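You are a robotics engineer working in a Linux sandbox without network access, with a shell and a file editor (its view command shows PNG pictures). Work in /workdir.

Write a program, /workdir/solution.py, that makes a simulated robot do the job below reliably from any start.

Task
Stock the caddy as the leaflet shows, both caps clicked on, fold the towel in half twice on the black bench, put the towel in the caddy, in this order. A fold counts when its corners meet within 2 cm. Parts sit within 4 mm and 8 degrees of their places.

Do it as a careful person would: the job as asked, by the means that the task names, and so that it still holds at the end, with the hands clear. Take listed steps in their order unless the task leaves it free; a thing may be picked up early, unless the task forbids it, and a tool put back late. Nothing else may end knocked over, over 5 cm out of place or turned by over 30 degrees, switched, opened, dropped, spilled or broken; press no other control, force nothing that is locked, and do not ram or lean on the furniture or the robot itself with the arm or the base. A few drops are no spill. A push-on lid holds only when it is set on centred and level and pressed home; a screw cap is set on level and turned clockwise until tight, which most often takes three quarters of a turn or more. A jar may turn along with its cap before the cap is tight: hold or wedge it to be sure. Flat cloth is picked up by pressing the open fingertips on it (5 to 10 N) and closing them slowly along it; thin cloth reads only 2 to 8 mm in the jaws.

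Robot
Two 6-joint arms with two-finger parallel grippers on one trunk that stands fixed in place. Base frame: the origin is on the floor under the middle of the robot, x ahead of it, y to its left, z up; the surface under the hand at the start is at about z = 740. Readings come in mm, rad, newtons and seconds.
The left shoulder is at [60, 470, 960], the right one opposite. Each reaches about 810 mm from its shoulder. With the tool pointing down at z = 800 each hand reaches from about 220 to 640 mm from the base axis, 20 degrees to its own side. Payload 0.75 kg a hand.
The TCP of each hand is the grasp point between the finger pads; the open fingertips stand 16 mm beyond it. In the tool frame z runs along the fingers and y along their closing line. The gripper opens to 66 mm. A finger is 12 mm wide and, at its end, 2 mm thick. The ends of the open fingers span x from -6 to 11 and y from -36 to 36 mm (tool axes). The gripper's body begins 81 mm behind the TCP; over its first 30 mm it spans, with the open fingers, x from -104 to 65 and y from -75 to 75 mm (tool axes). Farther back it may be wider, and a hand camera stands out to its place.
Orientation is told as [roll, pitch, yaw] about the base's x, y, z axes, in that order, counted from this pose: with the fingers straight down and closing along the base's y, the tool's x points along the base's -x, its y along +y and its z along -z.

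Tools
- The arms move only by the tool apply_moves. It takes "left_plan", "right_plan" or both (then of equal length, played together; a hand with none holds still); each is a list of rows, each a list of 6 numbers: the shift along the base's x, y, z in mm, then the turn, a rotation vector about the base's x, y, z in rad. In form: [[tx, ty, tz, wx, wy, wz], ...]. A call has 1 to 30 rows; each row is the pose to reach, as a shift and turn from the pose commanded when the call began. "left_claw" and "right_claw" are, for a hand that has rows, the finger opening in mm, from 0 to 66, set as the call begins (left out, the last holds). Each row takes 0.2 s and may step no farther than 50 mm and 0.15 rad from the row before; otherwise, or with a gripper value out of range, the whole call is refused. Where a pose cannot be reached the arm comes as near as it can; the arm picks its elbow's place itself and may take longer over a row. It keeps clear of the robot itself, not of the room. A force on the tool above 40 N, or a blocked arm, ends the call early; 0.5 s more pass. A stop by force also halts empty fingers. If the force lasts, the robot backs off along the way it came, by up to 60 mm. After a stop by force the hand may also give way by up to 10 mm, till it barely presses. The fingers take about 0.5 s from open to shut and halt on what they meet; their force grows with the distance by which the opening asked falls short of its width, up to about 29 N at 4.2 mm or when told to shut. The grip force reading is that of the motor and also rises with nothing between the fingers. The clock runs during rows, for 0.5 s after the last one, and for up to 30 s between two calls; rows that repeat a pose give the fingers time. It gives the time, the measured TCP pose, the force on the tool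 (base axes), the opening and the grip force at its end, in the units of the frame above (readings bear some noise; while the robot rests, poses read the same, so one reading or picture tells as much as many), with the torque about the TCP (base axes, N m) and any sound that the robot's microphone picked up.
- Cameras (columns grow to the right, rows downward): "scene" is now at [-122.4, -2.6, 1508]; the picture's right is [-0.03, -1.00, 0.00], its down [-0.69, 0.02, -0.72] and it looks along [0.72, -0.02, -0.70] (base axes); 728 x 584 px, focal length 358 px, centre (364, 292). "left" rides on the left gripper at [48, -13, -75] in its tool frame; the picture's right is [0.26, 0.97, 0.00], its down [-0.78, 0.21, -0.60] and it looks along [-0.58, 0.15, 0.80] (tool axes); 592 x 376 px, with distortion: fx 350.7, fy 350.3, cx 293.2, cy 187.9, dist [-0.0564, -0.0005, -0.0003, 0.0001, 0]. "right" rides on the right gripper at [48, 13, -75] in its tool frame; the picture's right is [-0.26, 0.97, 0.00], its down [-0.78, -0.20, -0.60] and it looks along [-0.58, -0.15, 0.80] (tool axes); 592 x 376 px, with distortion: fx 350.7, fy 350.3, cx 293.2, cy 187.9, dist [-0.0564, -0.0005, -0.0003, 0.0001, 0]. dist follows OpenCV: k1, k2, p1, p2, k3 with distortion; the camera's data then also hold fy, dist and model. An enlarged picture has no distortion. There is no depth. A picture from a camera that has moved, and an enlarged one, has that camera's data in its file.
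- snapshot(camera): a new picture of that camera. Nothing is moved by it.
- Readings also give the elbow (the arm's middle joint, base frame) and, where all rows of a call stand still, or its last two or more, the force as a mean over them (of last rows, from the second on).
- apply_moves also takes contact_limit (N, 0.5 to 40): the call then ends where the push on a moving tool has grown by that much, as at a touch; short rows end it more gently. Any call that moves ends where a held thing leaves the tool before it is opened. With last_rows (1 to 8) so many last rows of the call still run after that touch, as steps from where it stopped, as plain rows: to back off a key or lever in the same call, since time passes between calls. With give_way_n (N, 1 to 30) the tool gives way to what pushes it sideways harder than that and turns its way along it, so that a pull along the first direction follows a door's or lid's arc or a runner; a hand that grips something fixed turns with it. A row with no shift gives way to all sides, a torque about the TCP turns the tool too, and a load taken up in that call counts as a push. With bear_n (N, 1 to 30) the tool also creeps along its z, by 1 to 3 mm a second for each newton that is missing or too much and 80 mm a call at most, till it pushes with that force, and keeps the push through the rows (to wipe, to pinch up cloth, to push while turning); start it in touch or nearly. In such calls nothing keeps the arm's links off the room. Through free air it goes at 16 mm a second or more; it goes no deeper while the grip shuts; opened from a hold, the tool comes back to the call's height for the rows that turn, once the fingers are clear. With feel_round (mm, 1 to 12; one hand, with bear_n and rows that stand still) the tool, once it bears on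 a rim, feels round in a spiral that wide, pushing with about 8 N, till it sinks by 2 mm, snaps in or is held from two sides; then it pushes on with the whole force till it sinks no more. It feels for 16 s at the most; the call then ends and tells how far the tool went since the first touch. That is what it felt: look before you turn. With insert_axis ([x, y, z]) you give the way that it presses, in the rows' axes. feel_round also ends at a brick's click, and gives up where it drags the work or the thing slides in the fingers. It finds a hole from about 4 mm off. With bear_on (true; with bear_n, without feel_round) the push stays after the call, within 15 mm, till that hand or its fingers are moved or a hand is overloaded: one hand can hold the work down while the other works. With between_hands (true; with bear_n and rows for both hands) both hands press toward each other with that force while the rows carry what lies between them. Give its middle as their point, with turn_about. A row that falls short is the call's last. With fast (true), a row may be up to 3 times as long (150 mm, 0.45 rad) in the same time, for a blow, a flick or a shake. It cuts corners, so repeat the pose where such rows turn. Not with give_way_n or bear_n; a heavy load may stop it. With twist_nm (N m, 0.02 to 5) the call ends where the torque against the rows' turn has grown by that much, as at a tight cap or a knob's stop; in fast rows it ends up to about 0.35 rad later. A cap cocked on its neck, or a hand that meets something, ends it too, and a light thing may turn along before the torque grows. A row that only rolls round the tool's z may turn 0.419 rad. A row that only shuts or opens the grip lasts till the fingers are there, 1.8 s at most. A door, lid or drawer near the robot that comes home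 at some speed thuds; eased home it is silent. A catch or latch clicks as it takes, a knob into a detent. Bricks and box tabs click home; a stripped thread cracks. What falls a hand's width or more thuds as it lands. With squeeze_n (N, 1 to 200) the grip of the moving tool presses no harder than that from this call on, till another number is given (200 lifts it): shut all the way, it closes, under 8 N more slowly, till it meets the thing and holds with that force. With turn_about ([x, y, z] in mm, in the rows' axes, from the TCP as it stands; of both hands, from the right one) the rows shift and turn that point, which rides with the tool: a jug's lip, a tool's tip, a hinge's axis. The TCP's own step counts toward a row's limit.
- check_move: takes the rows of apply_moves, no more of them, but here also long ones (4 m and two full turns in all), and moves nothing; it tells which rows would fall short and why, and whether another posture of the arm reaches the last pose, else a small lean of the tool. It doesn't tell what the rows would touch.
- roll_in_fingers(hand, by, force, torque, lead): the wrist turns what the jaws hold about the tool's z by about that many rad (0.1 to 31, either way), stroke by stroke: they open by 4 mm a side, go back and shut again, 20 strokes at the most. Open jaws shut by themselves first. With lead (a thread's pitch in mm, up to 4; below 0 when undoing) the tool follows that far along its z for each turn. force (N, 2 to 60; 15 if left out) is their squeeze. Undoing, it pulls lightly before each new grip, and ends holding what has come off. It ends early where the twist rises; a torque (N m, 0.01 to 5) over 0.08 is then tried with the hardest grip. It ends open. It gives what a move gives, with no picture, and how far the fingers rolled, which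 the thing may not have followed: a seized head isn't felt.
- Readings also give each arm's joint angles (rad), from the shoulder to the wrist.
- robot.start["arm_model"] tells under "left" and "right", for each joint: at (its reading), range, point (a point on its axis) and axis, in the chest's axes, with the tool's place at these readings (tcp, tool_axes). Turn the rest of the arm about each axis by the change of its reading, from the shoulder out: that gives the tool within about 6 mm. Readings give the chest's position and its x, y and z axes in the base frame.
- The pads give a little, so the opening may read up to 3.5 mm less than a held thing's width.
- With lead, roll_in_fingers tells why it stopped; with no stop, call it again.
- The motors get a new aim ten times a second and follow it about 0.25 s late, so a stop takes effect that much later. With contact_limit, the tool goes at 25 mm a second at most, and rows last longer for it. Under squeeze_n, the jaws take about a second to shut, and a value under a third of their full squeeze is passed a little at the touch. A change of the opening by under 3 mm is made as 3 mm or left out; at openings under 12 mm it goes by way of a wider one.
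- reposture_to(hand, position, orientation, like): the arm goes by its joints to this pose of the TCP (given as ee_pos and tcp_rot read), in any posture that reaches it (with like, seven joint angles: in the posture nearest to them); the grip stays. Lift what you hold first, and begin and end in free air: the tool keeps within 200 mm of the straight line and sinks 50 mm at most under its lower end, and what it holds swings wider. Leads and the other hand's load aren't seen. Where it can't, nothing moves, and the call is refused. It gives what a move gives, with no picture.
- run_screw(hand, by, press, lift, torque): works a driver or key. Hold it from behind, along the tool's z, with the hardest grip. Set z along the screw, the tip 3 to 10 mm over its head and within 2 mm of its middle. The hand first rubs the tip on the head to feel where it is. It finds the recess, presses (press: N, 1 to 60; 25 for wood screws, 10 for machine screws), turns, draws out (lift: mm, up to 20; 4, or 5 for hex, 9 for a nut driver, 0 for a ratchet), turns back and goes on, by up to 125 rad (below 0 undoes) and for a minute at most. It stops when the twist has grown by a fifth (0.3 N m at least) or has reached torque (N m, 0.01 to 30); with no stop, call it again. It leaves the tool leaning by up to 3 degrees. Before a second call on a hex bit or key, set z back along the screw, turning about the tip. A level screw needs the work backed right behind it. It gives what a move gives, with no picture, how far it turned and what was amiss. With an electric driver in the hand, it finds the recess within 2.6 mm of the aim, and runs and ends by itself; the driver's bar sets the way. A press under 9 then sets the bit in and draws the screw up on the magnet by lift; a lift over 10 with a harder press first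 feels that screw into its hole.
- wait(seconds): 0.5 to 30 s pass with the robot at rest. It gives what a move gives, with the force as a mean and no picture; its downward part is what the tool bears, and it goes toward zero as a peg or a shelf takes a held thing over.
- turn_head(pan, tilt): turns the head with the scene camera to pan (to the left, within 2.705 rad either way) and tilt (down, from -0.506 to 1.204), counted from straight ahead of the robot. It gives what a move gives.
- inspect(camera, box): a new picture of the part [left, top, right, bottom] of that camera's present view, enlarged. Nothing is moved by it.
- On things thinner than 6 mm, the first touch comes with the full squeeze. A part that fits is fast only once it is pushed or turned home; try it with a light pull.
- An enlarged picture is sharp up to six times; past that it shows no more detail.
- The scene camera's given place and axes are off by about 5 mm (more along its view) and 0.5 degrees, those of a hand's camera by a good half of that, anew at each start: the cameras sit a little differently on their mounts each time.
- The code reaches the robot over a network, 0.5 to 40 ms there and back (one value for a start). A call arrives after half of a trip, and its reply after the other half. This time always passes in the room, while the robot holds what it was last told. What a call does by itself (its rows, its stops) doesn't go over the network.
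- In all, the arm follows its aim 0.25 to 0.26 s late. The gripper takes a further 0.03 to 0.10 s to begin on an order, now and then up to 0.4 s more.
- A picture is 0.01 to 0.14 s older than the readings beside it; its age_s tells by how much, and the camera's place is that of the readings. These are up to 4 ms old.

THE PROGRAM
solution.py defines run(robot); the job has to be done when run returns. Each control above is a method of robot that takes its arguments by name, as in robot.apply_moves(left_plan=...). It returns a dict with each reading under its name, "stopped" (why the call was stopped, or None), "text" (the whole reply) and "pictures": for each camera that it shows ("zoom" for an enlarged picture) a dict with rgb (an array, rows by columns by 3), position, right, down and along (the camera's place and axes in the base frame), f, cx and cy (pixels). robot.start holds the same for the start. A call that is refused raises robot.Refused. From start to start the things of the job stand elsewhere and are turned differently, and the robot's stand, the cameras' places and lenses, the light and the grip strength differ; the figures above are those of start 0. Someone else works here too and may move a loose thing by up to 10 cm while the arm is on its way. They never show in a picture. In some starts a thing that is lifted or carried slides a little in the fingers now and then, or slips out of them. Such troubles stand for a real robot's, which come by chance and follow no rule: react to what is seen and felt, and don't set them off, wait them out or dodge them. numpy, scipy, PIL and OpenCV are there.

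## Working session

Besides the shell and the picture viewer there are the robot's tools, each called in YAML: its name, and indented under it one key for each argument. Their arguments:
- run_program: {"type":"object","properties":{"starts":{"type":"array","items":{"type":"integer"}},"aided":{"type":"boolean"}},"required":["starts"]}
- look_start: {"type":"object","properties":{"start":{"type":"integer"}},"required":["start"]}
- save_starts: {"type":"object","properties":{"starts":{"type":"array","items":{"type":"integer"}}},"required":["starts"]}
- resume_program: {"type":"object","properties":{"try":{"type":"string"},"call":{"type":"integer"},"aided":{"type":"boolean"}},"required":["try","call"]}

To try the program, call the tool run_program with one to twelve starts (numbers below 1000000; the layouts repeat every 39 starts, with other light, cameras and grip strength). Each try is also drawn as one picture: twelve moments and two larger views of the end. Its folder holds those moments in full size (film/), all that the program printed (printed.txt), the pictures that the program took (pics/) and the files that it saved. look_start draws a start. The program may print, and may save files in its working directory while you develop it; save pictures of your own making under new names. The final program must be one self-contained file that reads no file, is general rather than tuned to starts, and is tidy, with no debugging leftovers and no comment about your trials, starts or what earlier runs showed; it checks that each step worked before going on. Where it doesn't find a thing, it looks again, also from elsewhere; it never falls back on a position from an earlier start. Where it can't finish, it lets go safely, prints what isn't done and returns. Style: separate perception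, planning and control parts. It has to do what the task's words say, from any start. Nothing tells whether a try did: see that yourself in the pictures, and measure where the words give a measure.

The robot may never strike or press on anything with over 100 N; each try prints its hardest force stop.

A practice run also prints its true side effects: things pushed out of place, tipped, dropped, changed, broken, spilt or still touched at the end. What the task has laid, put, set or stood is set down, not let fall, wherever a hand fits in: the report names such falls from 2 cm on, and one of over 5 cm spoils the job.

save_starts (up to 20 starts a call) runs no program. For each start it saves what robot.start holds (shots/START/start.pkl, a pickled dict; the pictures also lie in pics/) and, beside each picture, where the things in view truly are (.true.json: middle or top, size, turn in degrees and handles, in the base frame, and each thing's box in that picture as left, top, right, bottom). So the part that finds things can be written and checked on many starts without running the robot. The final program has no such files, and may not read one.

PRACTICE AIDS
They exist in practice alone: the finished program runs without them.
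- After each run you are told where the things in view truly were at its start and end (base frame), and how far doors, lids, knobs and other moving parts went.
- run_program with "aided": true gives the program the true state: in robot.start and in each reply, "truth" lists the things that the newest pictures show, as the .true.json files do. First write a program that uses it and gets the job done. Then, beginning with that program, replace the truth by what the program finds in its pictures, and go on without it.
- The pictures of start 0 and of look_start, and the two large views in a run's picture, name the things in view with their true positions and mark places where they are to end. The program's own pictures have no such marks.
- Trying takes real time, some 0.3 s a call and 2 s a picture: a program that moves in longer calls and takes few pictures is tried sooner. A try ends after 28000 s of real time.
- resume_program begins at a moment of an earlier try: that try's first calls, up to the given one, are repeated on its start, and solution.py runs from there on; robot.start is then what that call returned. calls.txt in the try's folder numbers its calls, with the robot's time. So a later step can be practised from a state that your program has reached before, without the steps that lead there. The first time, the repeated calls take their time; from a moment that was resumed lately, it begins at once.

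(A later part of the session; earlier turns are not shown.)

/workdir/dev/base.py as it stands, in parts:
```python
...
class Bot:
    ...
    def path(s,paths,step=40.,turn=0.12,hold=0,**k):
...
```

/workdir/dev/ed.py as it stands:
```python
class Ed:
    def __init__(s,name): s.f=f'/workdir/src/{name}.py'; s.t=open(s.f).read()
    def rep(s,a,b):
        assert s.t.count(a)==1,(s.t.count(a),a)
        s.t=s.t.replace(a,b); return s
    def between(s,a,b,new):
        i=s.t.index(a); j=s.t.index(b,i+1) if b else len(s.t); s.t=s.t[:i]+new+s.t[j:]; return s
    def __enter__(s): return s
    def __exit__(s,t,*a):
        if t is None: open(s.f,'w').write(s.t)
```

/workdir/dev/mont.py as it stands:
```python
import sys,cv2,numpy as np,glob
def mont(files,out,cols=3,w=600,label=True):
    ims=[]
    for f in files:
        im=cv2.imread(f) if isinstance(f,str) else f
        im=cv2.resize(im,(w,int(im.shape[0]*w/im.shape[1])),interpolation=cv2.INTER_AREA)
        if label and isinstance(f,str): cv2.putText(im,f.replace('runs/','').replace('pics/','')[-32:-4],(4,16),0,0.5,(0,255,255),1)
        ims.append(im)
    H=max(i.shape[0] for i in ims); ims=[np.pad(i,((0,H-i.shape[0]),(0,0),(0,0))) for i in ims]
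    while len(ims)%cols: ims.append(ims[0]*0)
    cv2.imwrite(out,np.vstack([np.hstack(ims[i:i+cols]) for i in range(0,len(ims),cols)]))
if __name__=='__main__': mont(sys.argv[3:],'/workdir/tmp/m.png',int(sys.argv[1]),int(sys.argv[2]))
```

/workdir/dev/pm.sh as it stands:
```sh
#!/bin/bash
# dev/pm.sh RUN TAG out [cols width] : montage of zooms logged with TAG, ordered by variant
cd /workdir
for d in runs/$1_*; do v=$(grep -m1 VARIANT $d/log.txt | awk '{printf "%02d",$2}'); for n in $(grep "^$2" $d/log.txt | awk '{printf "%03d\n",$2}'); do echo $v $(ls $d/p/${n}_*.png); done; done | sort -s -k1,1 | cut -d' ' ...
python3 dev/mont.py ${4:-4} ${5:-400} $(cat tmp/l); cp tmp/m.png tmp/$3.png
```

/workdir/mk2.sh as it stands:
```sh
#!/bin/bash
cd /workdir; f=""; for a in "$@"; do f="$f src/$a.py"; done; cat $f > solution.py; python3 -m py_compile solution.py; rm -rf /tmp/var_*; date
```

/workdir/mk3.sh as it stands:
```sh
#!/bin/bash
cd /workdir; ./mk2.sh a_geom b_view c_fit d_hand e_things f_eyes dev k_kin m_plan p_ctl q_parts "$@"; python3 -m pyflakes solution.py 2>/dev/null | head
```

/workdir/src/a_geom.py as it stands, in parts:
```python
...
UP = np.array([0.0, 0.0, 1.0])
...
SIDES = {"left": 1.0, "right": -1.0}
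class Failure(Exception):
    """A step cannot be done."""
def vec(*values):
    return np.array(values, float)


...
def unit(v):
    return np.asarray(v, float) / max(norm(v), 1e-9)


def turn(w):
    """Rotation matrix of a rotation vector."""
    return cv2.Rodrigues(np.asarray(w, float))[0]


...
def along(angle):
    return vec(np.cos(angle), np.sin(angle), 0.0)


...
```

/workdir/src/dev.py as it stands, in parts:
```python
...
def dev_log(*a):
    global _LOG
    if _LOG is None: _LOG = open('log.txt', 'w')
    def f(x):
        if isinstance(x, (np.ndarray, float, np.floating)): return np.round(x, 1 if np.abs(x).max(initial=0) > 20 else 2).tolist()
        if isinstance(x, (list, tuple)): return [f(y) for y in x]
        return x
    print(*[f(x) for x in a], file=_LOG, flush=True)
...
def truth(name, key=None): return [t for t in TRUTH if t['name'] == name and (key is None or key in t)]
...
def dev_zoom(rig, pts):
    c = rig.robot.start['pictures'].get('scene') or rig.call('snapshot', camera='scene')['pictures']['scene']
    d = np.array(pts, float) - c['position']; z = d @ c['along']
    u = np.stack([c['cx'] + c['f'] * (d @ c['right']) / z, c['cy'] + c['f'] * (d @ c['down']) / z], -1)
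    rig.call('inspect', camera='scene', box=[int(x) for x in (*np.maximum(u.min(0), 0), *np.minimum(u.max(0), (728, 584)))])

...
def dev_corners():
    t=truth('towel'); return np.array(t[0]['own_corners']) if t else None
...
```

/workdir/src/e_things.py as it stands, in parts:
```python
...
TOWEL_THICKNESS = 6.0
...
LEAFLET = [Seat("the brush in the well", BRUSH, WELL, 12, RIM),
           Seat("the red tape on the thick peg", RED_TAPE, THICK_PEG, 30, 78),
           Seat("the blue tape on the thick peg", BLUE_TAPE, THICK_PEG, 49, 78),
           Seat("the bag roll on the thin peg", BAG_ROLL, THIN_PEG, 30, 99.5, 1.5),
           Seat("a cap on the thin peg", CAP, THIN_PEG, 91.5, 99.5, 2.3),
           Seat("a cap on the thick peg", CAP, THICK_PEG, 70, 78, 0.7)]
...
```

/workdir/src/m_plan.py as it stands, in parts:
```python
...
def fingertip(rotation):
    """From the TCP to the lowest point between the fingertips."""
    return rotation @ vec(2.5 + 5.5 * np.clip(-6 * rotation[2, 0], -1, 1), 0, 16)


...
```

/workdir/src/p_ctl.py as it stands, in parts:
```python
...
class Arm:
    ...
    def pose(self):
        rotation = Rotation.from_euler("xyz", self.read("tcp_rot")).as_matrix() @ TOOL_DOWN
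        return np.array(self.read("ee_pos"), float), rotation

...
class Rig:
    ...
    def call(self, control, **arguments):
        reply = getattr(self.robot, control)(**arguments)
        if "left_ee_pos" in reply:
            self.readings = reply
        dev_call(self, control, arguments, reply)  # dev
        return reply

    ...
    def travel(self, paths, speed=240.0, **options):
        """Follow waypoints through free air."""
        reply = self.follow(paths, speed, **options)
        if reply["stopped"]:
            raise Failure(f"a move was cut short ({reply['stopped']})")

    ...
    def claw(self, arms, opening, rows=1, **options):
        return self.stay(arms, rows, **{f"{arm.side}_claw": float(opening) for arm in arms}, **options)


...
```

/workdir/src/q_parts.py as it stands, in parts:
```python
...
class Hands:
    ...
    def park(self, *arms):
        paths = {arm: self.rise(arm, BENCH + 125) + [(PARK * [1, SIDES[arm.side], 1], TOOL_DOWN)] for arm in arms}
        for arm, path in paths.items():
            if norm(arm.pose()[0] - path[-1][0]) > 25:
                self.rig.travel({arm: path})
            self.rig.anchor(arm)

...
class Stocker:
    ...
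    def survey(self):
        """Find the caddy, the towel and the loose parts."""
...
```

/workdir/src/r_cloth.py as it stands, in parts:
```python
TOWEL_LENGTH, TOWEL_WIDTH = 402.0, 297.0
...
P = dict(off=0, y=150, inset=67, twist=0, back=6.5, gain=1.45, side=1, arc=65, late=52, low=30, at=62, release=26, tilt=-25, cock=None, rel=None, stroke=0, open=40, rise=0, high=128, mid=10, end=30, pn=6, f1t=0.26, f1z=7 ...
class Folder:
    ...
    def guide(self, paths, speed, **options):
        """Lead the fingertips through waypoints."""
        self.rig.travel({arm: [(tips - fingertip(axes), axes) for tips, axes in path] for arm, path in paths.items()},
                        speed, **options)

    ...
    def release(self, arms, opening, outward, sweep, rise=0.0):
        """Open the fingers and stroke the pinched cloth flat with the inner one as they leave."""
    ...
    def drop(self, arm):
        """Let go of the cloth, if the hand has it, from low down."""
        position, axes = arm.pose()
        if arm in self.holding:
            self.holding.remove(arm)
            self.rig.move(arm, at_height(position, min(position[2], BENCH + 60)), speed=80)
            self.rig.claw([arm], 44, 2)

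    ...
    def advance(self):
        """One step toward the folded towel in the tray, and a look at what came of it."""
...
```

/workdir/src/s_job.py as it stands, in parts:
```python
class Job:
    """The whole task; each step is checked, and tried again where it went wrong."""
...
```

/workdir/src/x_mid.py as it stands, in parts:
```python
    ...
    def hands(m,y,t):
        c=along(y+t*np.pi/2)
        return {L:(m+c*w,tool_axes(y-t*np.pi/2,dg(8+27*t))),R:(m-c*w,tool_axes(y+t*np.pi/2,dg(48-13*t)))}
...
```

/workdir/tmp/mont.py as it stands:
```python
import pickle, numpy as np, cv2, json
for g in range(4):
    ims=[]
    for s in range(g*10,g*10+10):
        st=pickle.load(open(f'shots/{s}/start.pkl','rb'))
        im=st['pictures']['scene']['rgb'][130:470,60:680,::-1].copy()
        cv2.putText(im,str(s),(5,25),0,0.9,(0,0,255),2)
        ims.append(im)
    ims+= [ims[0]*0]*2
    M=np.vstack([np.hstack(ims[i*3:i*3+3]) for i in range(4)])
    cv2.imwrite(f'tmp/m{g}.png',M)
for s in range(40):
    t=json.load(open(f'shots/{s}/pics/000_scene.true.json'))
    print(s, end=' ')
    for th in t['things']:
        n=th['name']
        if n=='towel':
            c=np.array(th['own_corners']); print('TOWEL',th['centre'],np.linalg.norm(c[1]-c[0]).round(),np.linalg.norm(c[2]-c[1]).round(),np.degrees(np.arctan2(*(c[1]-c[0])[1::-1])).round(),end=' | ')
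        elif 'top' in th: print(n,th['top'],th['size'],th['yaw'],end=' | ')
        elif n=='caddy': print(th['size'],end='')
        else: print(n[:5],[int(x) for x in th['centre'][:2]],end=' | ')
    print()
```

View /workdir/tmp/u.png

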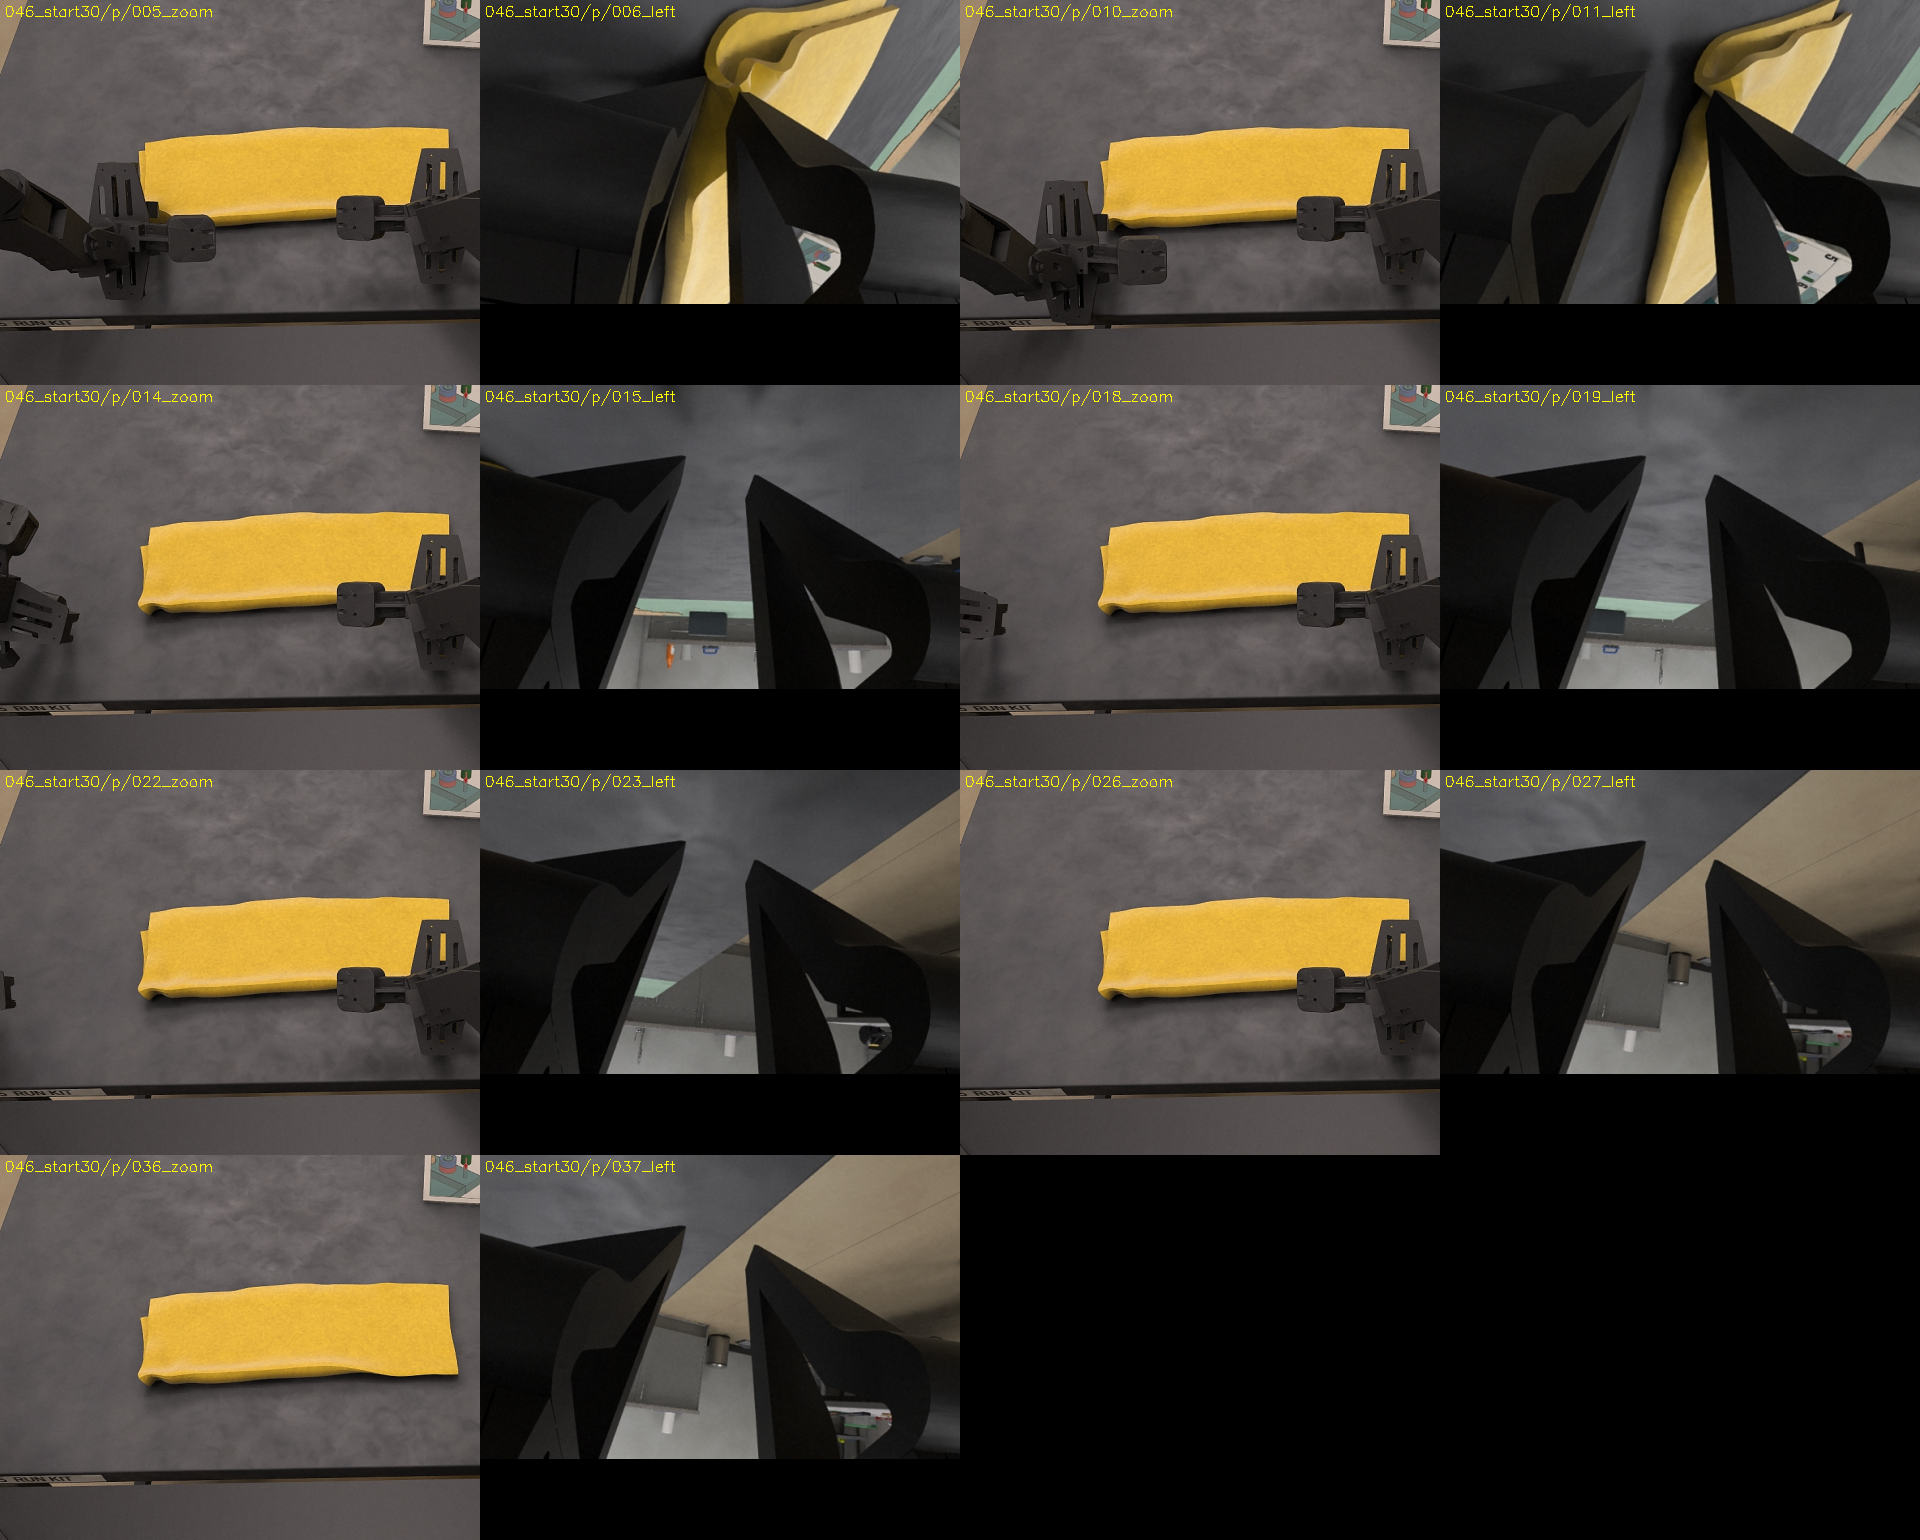

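```bash
cd /workdir && grep -H "towel measures" runs/03[78]_*/log.txt | awk -F: '!s[$1]++' ; for r in $(grep -l "towel measures" runs/03[78]_*/log.txt); do echo $r; grep -m1 "^RES op" $r; grep -m1 -B1 "'left_claw': 24.0" $r | cut -c1-120; done; ls -d runs/039* runs/04[012]*
cat > src/x_u.py <<'EOF'
X=vec(1,0,0); Y=vec(0,1,0)
def run(robot):
    job=Job(robot); rig=job.rig; F=job.folder; L,R=rig.left,rig.right; A=[L,R]
    def show(tag):
        dev_zoom(rig,[[250,480,740],[250,-120,740],[560,480,800],[560,-120,800]]); dev_log('PICU',rig.calls)
        D=dev_corners(); dev_log('RES',tag,(D[3]-D[0])[:2],(D[2]-D[1])[:2],D[0],D[1],truth('towel')[0]['top_z'])
    rig.call('snapshot',camera='scene'); D=dev_corners(); dev_log('RES laid',(D[3]-D[0])[:2],(D[2]-D[1])[:2],D[0],D[1])
    rig.claw(A,24,2)
    rig.travel({a:[(a.pose()[0]+s*[1,SIDES[a.side],1],a.pose()[1]) for s in (vec(0,35,0),)] for a in A},80)
    show('out')
    rig.travel({a:[(a.pose()[0]+50*UP,a.pose()[1])] for a in A},80)
    show('up')
EOF
./mk3.sh r_cloth x_v s_job x_u
```

```text
runs/038_start0/log.txt:RES FAIL 417 the towel measures 569 by 138 mm
runs/038_start3/log.txt:RES FAIL 491 the towel measures 321 by 189 mm
runs/038_start0/log.txt
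RES op 4.1 6.2
 # 410 420.3 apply L [354.1, 328.6, 760.4] F [4.0, -0.4, 3.8] op 4.1 R [355.5, -25.9, 761.4] F [1.3, 1.5, 3.8] op 4.6  
 # 411 422.0 apply L [353.4, 328.6, 759.9] F [0.9, -0.4, -0.1] op 24.2 R [355.4, -25.6, 761.3] F [0.7, 1.1, -0.8] op 23.
runs/038_start3/log.txt
RES op 7.0 4.3
 # 484 553.1 apply L [368.7, 320.9, 759.9] F [2.3, -1.2, 3.6] op 5.1 R [363.0, -29.9, 758.7] F [1.9, 2.1, 2.8] op 3.9  
 # 485 554.2 apply L [367.9, 322.1, 759.7] F [1.7, -1.2, 2.8] op 24.2 R [365.7, -30.4, 761.3] F [0.9, 1.2, 5.6] op 23.4 
runs/039_start0
runs/040_start0
runs/041_start0
runs/042_start0
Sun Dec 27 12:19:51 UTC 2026
```

resume_program:
  try: "045_start30"
  call: 402
  aided: true

```text
start 30: the program ran to its end; ended at 433 s after 11 calls; force stops 0; side effects: none; picture: runs/047_start30/film.png
truly, at the start (base frame, mm): round brush middle [310.0, 410.0, 768.0], turned 26.0 degrees; red tape roll middle [675.0, 265.0, 749.0], turned -99.0 degrees; blue tape roll middle [539.0, 311.0, 749.0], turned -87.0 degrees; waste bag roll middle [588.0, 238.0, 770.0], turned -40.0 degrees; peg cap middle [346.0, 257.0, 748.0], turned 78.0 degrees; peg cap middle [390.0, 355.0, 748.0], turned 82.0 degrees; towel middle [406.0, -28.0, 743.0], its own corners [[253.0, 180.0, 743.0], [255.0, -222.0, 743.0], [552.0, -230.0, 743.0], [550.0, 172.0, 743.0]], 100% lying open; black bench top [564.0, -30.0, 740.0], turned 0.0 degrees; caddy top [410.0, -375.0, 744.0], turned -90.0 degrees; caddy middle [448.0, -375.0, 790.0], turned -90.0 degrees
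truly, at the end (base frame, mm): round brush middle [571.0, -304.0, 780.0], turned -61.0 degrees; red tape roll middle [573.0, -379.0, 779.0], turned 167.0 degrees; blue tape roll middle [573.0, -380.0, 798.0], turned -178.0 degrees; waste bag roll middle [572.0, -449.0, 800.0], turned -146.0 degrees; peg cap middle [572.0, -379.0, 818.0], turned 6.0 degrees; peg cap middle [572.0, -449.0, 840.0], turned -26.0 degrees; towel middle [425.0, 167.0, 746.0], its own corners [[451.0, 375.0, 743.0], [501.0, -20.0, 743.0], [504.0, -30.0, 748.0], [491.0, 367.0, 743.0]], 53% lying open; black bench top [564.0, -30.0, 740.0], turned 0.0 degrees; caddy top [410.0, -375.0, 744.0], turned -90.0 degrees; caddy middle [448.0, -375.0, 790.0], turned -90.0 degrees; leaflet middle [749.0, -245.0, 873.0], turned -96.0 degrees
```

```bash
cd /workdir && grep -h "^RES" runs/047_*/log.txt | cut -c1-200; dev/pm.sh 047 PICU u 2 600
```

```text
RES laid [9.0, -8.0] [3.0, -10.0] [481.0, 354.0, 743.0] [504.0, -46.0, 743.0]
RES out [40.0, -8.0] [3.0, -10.0] [451.0, 367.0, 743.0] [503.0, -28.0, 743.0] 766.0
RES up [40.0, -8.0] [3.0, -10.0] [451.0, 375.0, 743.0] [501.0, -20.0, 743.0] 761.0
```

```bash
cd /workdir && python3 - <<'EOF'
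import sys; sys.path.insert(0,'dev')
from ed import Ed
with Ed('e_things') as e:
    e.rep('''TOWEL_THICKNESS = 6.0
''','''TOWEL_LENGTH, TOWEL_WIDTH, TOWEL_THICKNESS = 402.0, 297.0, 6.0
STAND_SHADOW = 232.0
''')
    e.rep('''        """The point halfway along the edge between two corners, and the edge's direction there."""
''','''        """The point halfway along a short edge, from its near corner to its far one, and its direction there.

        Where the robot's stand hides the near corner, the way is measured from the far one.
        """
''')
    e.rep('''        before, middle, after = (vec(*(np.interp(share * marks[-1], marks, column) for column in run.T))
''','''        whole = TOWEL_WIDTH if a[0] < STAND_SHADOW else marks[-1]
        before, middle, after = (vec(*(np.interp(share * whole, marks + whole - marks[-1], column) for column in run.T))
''')
with Ed('r_cloth') as e:
    e.rep("TOWEL_LENGTH, TOWEL_WIDTH = 402.0, 297.0\n","")
    e.rep("how far the hand goes inward as it shuts, and the least it then holds.","how far the hand goes inward as it shuts, and the least and most it then holds.")
    e.rep("sweep, least):","sweep, least, most):")
    e.rep("self.reach, self.sweep, self.least = reach, sweep, least","self.reach, self.sweep, self.least, self.most = reach, sweep, least, most")
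    e.rep("0, 0, 1.5)","0, 0, 1.5, 7.5)"); e.rep("46, 0, 5.5)","46, 0, 5.5, 30)"); e.rep("28, 7.5)","28, 7.5, 30)")
    e.between("        if min(arm.opening for arm in arms) < way.least:","        self.misses = 0\n","""        if not all(way.least < arm.opening < way.most for arm in arms):
            self.misses += min(arm.opening for arm in arms) < way.least
            self.guide({arm: [(grips[arm] + P["unp"] * UP, axes)] for arm, (_, axes) in spots.items()}, 60)
            self.release(arms, way.opening, np.zeros(3))
            raise Failure("the fingers did not catch the towel cleanly")
""")
    e.between("    def release(","    def drop(",'''    def release(self, arms, opening, stroke):
        """Open the fingers and stroke the pinched cloth flat with the inner one as they leave.

        Of two hands, the one with more in its jaws goes first, past the towel's edge: the other keeps
        the towel from coming along if it has caught on a fingertip.
        """
        for arm in sorted(arms, key=lambda arm: -arm.opening):
            self.rig.claw([arm], opening, 2)
            self.holding.discard(arm)
            position, axes = arm.pose()
            aside = P["aside"] * axes[:, 0] * [1, 1, 0] * (len(arms) > 1)
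            off = stroke + 12 * unit(stroke) + 25 * UP
            self.rig.travel({arm: [(position + step, axes) for step in (stroke, off + aside)]}, 110)
            self.rig.travel({arm: [(arm.pose()[0] + 35 * UP, axes)]}, 110, **{f"{arm.side}_claw": 60.0})
        self.hands.park(*arms)

''')
    e.rep('self.release(arms, 24, -along(0), P["f1s"])','self.release(arms, 24, -P["f1s"] * along(0))')
    e.rep('self.release([arm], 44, -left, 30)','self.release([arm], 44, -30 * left)')
    e.rep('self.release([arm], P["open"], drawn, P["stroke"], P["rise"])','self.release([arm], P["open"], np.zeros(3))')
    e.rep('turn([0, -0.44 - P["f1t"] * share, 0])','turn([0, -np.interp(share, [0, P["f1m"], 1], [P["f1a"], P["f1b"], 0.7]), 0])')
    e.rep("f1t=0.26","f1a=0.44, f1b=0.57, f1m=0.5, unp=3, aside=50")
    e.rep("side=1,","side=-0.5,")
EOF
cat > src/x_u.py <<'EOF'
X=vec(1,0,0); Y=vec(0,1,0)
def run(robot):
    job=Job(robot); rig=job.rig; F=job.folder; L,R=rig.left,rig.right; A=[L,R]; st=job.stocker
    def show(tag):
        dev_zoom(rig,[[220,400,740],[220,-260,740],[600,400,800],[600,-260,800]]); dev_log('PICU',rig.calls)
        D=dev_corners(); dev_log('RES',tag,D[:,:2],truth('towel')[0]['top_z'])
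    show('held')
    F.guide({a:[(a.pose()[0]+fingertip(a.pose()[1])-17*UP,a.pose()[1])] for a in A},60)
    F.release(A,54,np.zeros(3)); show('released')
    st.filled=list(LEAFLET); st.survey()
    for k in range(3):
        try: F.advance(); break
        except Failure as e: dev_log('RES FAIL',str(e))
    show('end'); D=dev_corners(); dev_log('RES F1',(D[3]-D[0])[:2],(D[2]-D[1])[:2])
EOF
./mk3.sh r_cloth x_v s_job x_u
```

```text
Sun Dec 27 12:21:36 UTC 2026
```

resume_program:
  try: "045_start30"
  call: 398
  aided: true

```text
start 30: the program ran to its end; ended at 492 s after 53 calls; force stops 0; side effects: none; picture: runs/048_start30/film.png
truly, at the start (base frame, mm): round brush middle [310.0, 410.0, 768.0], turned 26.0 degrees; red tape roll middle [675.0, 265.0, 749.0], turned -99.0 degrees; blue tape roll middle [539.0, 311.0, 749.0], turned -87.0 degrees; waste bag roll middle [588.0, 238.0, 770.0], turned -40.0 degrees; peg cap middle [346.0, 257.0, 748.0], turned 78.0 degrees; peg cap middle [390.0, 355.0, 748.0], turned 82.0 degrees; towel middle [406.0, -28.0, 743.0], its own corners [[253.0, 180.0, 743.0], [255.0, -222.0, 743.0], [552.0, -230.0, 743.0], [550.0, 172.0, 743.0]], 100% lying open; black bench top [564.0, -30.0, 740.0], turned 0.0 degrees; caddy top [410.0, -375.0, 744.0], turned -90.0 degrees; caddy middle [448.0, -375.0, 790.0], turned -90.0 degrees
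truly, at the end (base frame, mm): round brush middle [571.0, -304.0, 780.0], turned -61.0 degrees; red tape roll middle [573.0, -379.0, 779.0], turned 167.0 degrees; blue tape roll middle [573.0, -380.0, 798.0], turned -178.0 degrees; waste bag roll middle [572.0, -449.0, 800.0], turned -146.0 degrees; peg cap middle [572.0, -379.0, 818.0], turned 6.0 degrees; peg cap middle [572.0, -449.0, 840.0], turned -26.0 degrees; towel middle [420.0, 134.0, 746.0], its own corners [[477.0, 342.0, 743.0], [489.0, -56.0, 743.0], [490.0, -66.0, 747.0], [485.0, 334.0, 748.0]], 54% lying open; black bench top [564.0, -30.0, 740.0], turned 0.0 degrees; caddy top [410.0, -375.0, 744.0], turned -90.0 degrees; caddy middle [448.0, -375.0, 790.0], turned -90.0 degrees
```

```bash
cd /workdir && grep -h "^RES" runs/048_*/log.txt | cut -c1-200; dev/pm.sh 048 PICU u 3 600
```

```text
RES held [[274.0, 179.0], [282.0, -224.0], [527.0, -225.0], [523.0, 174.0]] 779.0
RES released [[283.0, 180.0], [280.0, -220.0], [529.0, -224.0], [535.0, 170.0]] 773.0
RES sh -3.4 2.8
RES op 6.5 4.8
RES is 405 152
RES end [[477.0, 342.0], [489.0, -56.0], [490.0, -66.0], [485.0, 334.0]] 764.0
RES F1 [8.0, -8.0] [1.0, -10.0]
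```

View /workdir/tmp/u.png

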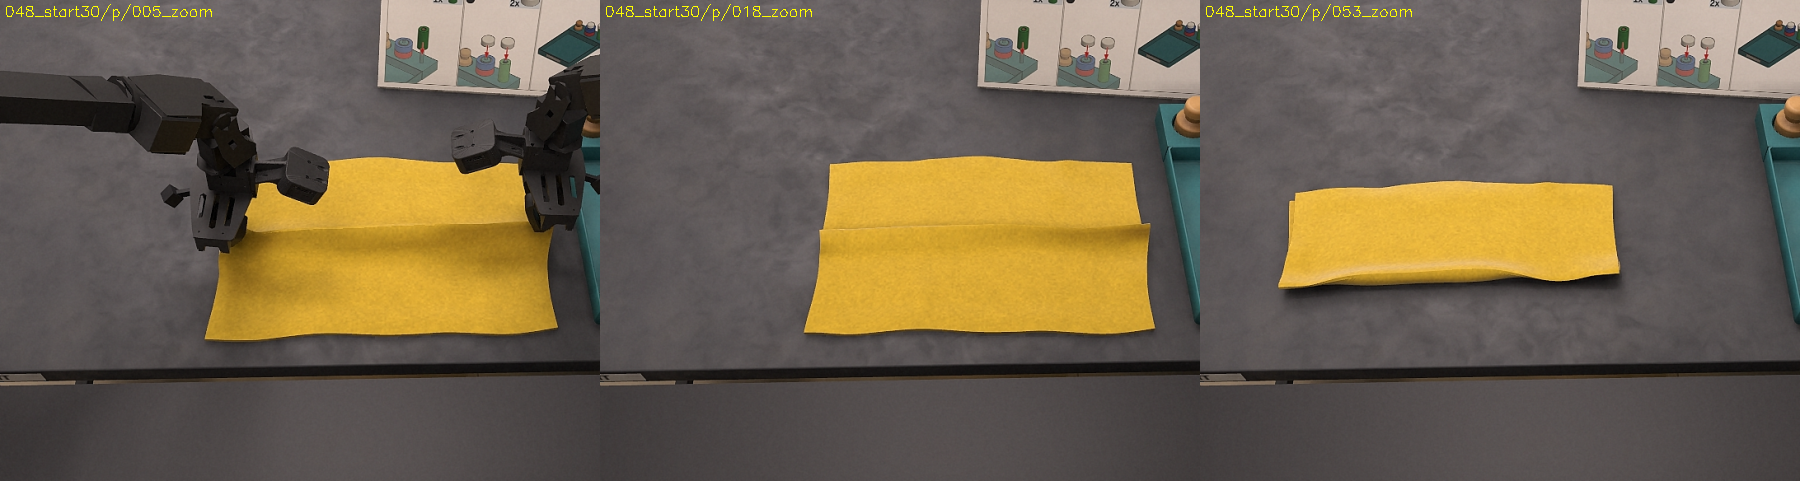

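```bash
cd /workdir; cat mk3.sh; wc -l src/*.py
```

```text
#!/bin/bash
cd /workdir; ./mk2.sh a_geom b_view c_fit d_hand e_things f_eyes dev k_kin m_plan p_ctl q_parts "$@"; python3 -m pyflakes solution.py 2>/dev/null | head
    73 src/a_geom.py
    59 src/b_view.py
   194 src/c_fit.py
    42 src/d_hand.py
    82 src/dev.py
   282 src/e_things.py
    63 src/f_eyes.py
    83 src/k_kin.py
   153 src/m_plan.py
    93 src/old_e_things.py
   168 src/old_p_ctl.py
   189 src/p_ctl.py
   523 src/q_parts.py
   253 src/r_cloth.py
    71 src/s_job.py
     7 src/x_a.py
    31 src/x_b.py
    73 src/x_c.py
    74 src/x_d.py
    21 src/x_dir.py
    48 src/x_e.py
    44 src/x_fold1.py
    15 src/x_g.py
     6 src/x_j.py
    35 src/x_k.py
    57 src/x_lib.py
    78 src/x_mid.py
    21 src/x_p.py
    35 src/x_pinch.py
    49 src/x_pk.py
    16 src/x_s.py
    31 src/x_scoop.py
    14 src/x_u.py
     2 src/x_v.py
     5 src/x_w.py
  2990 total
```

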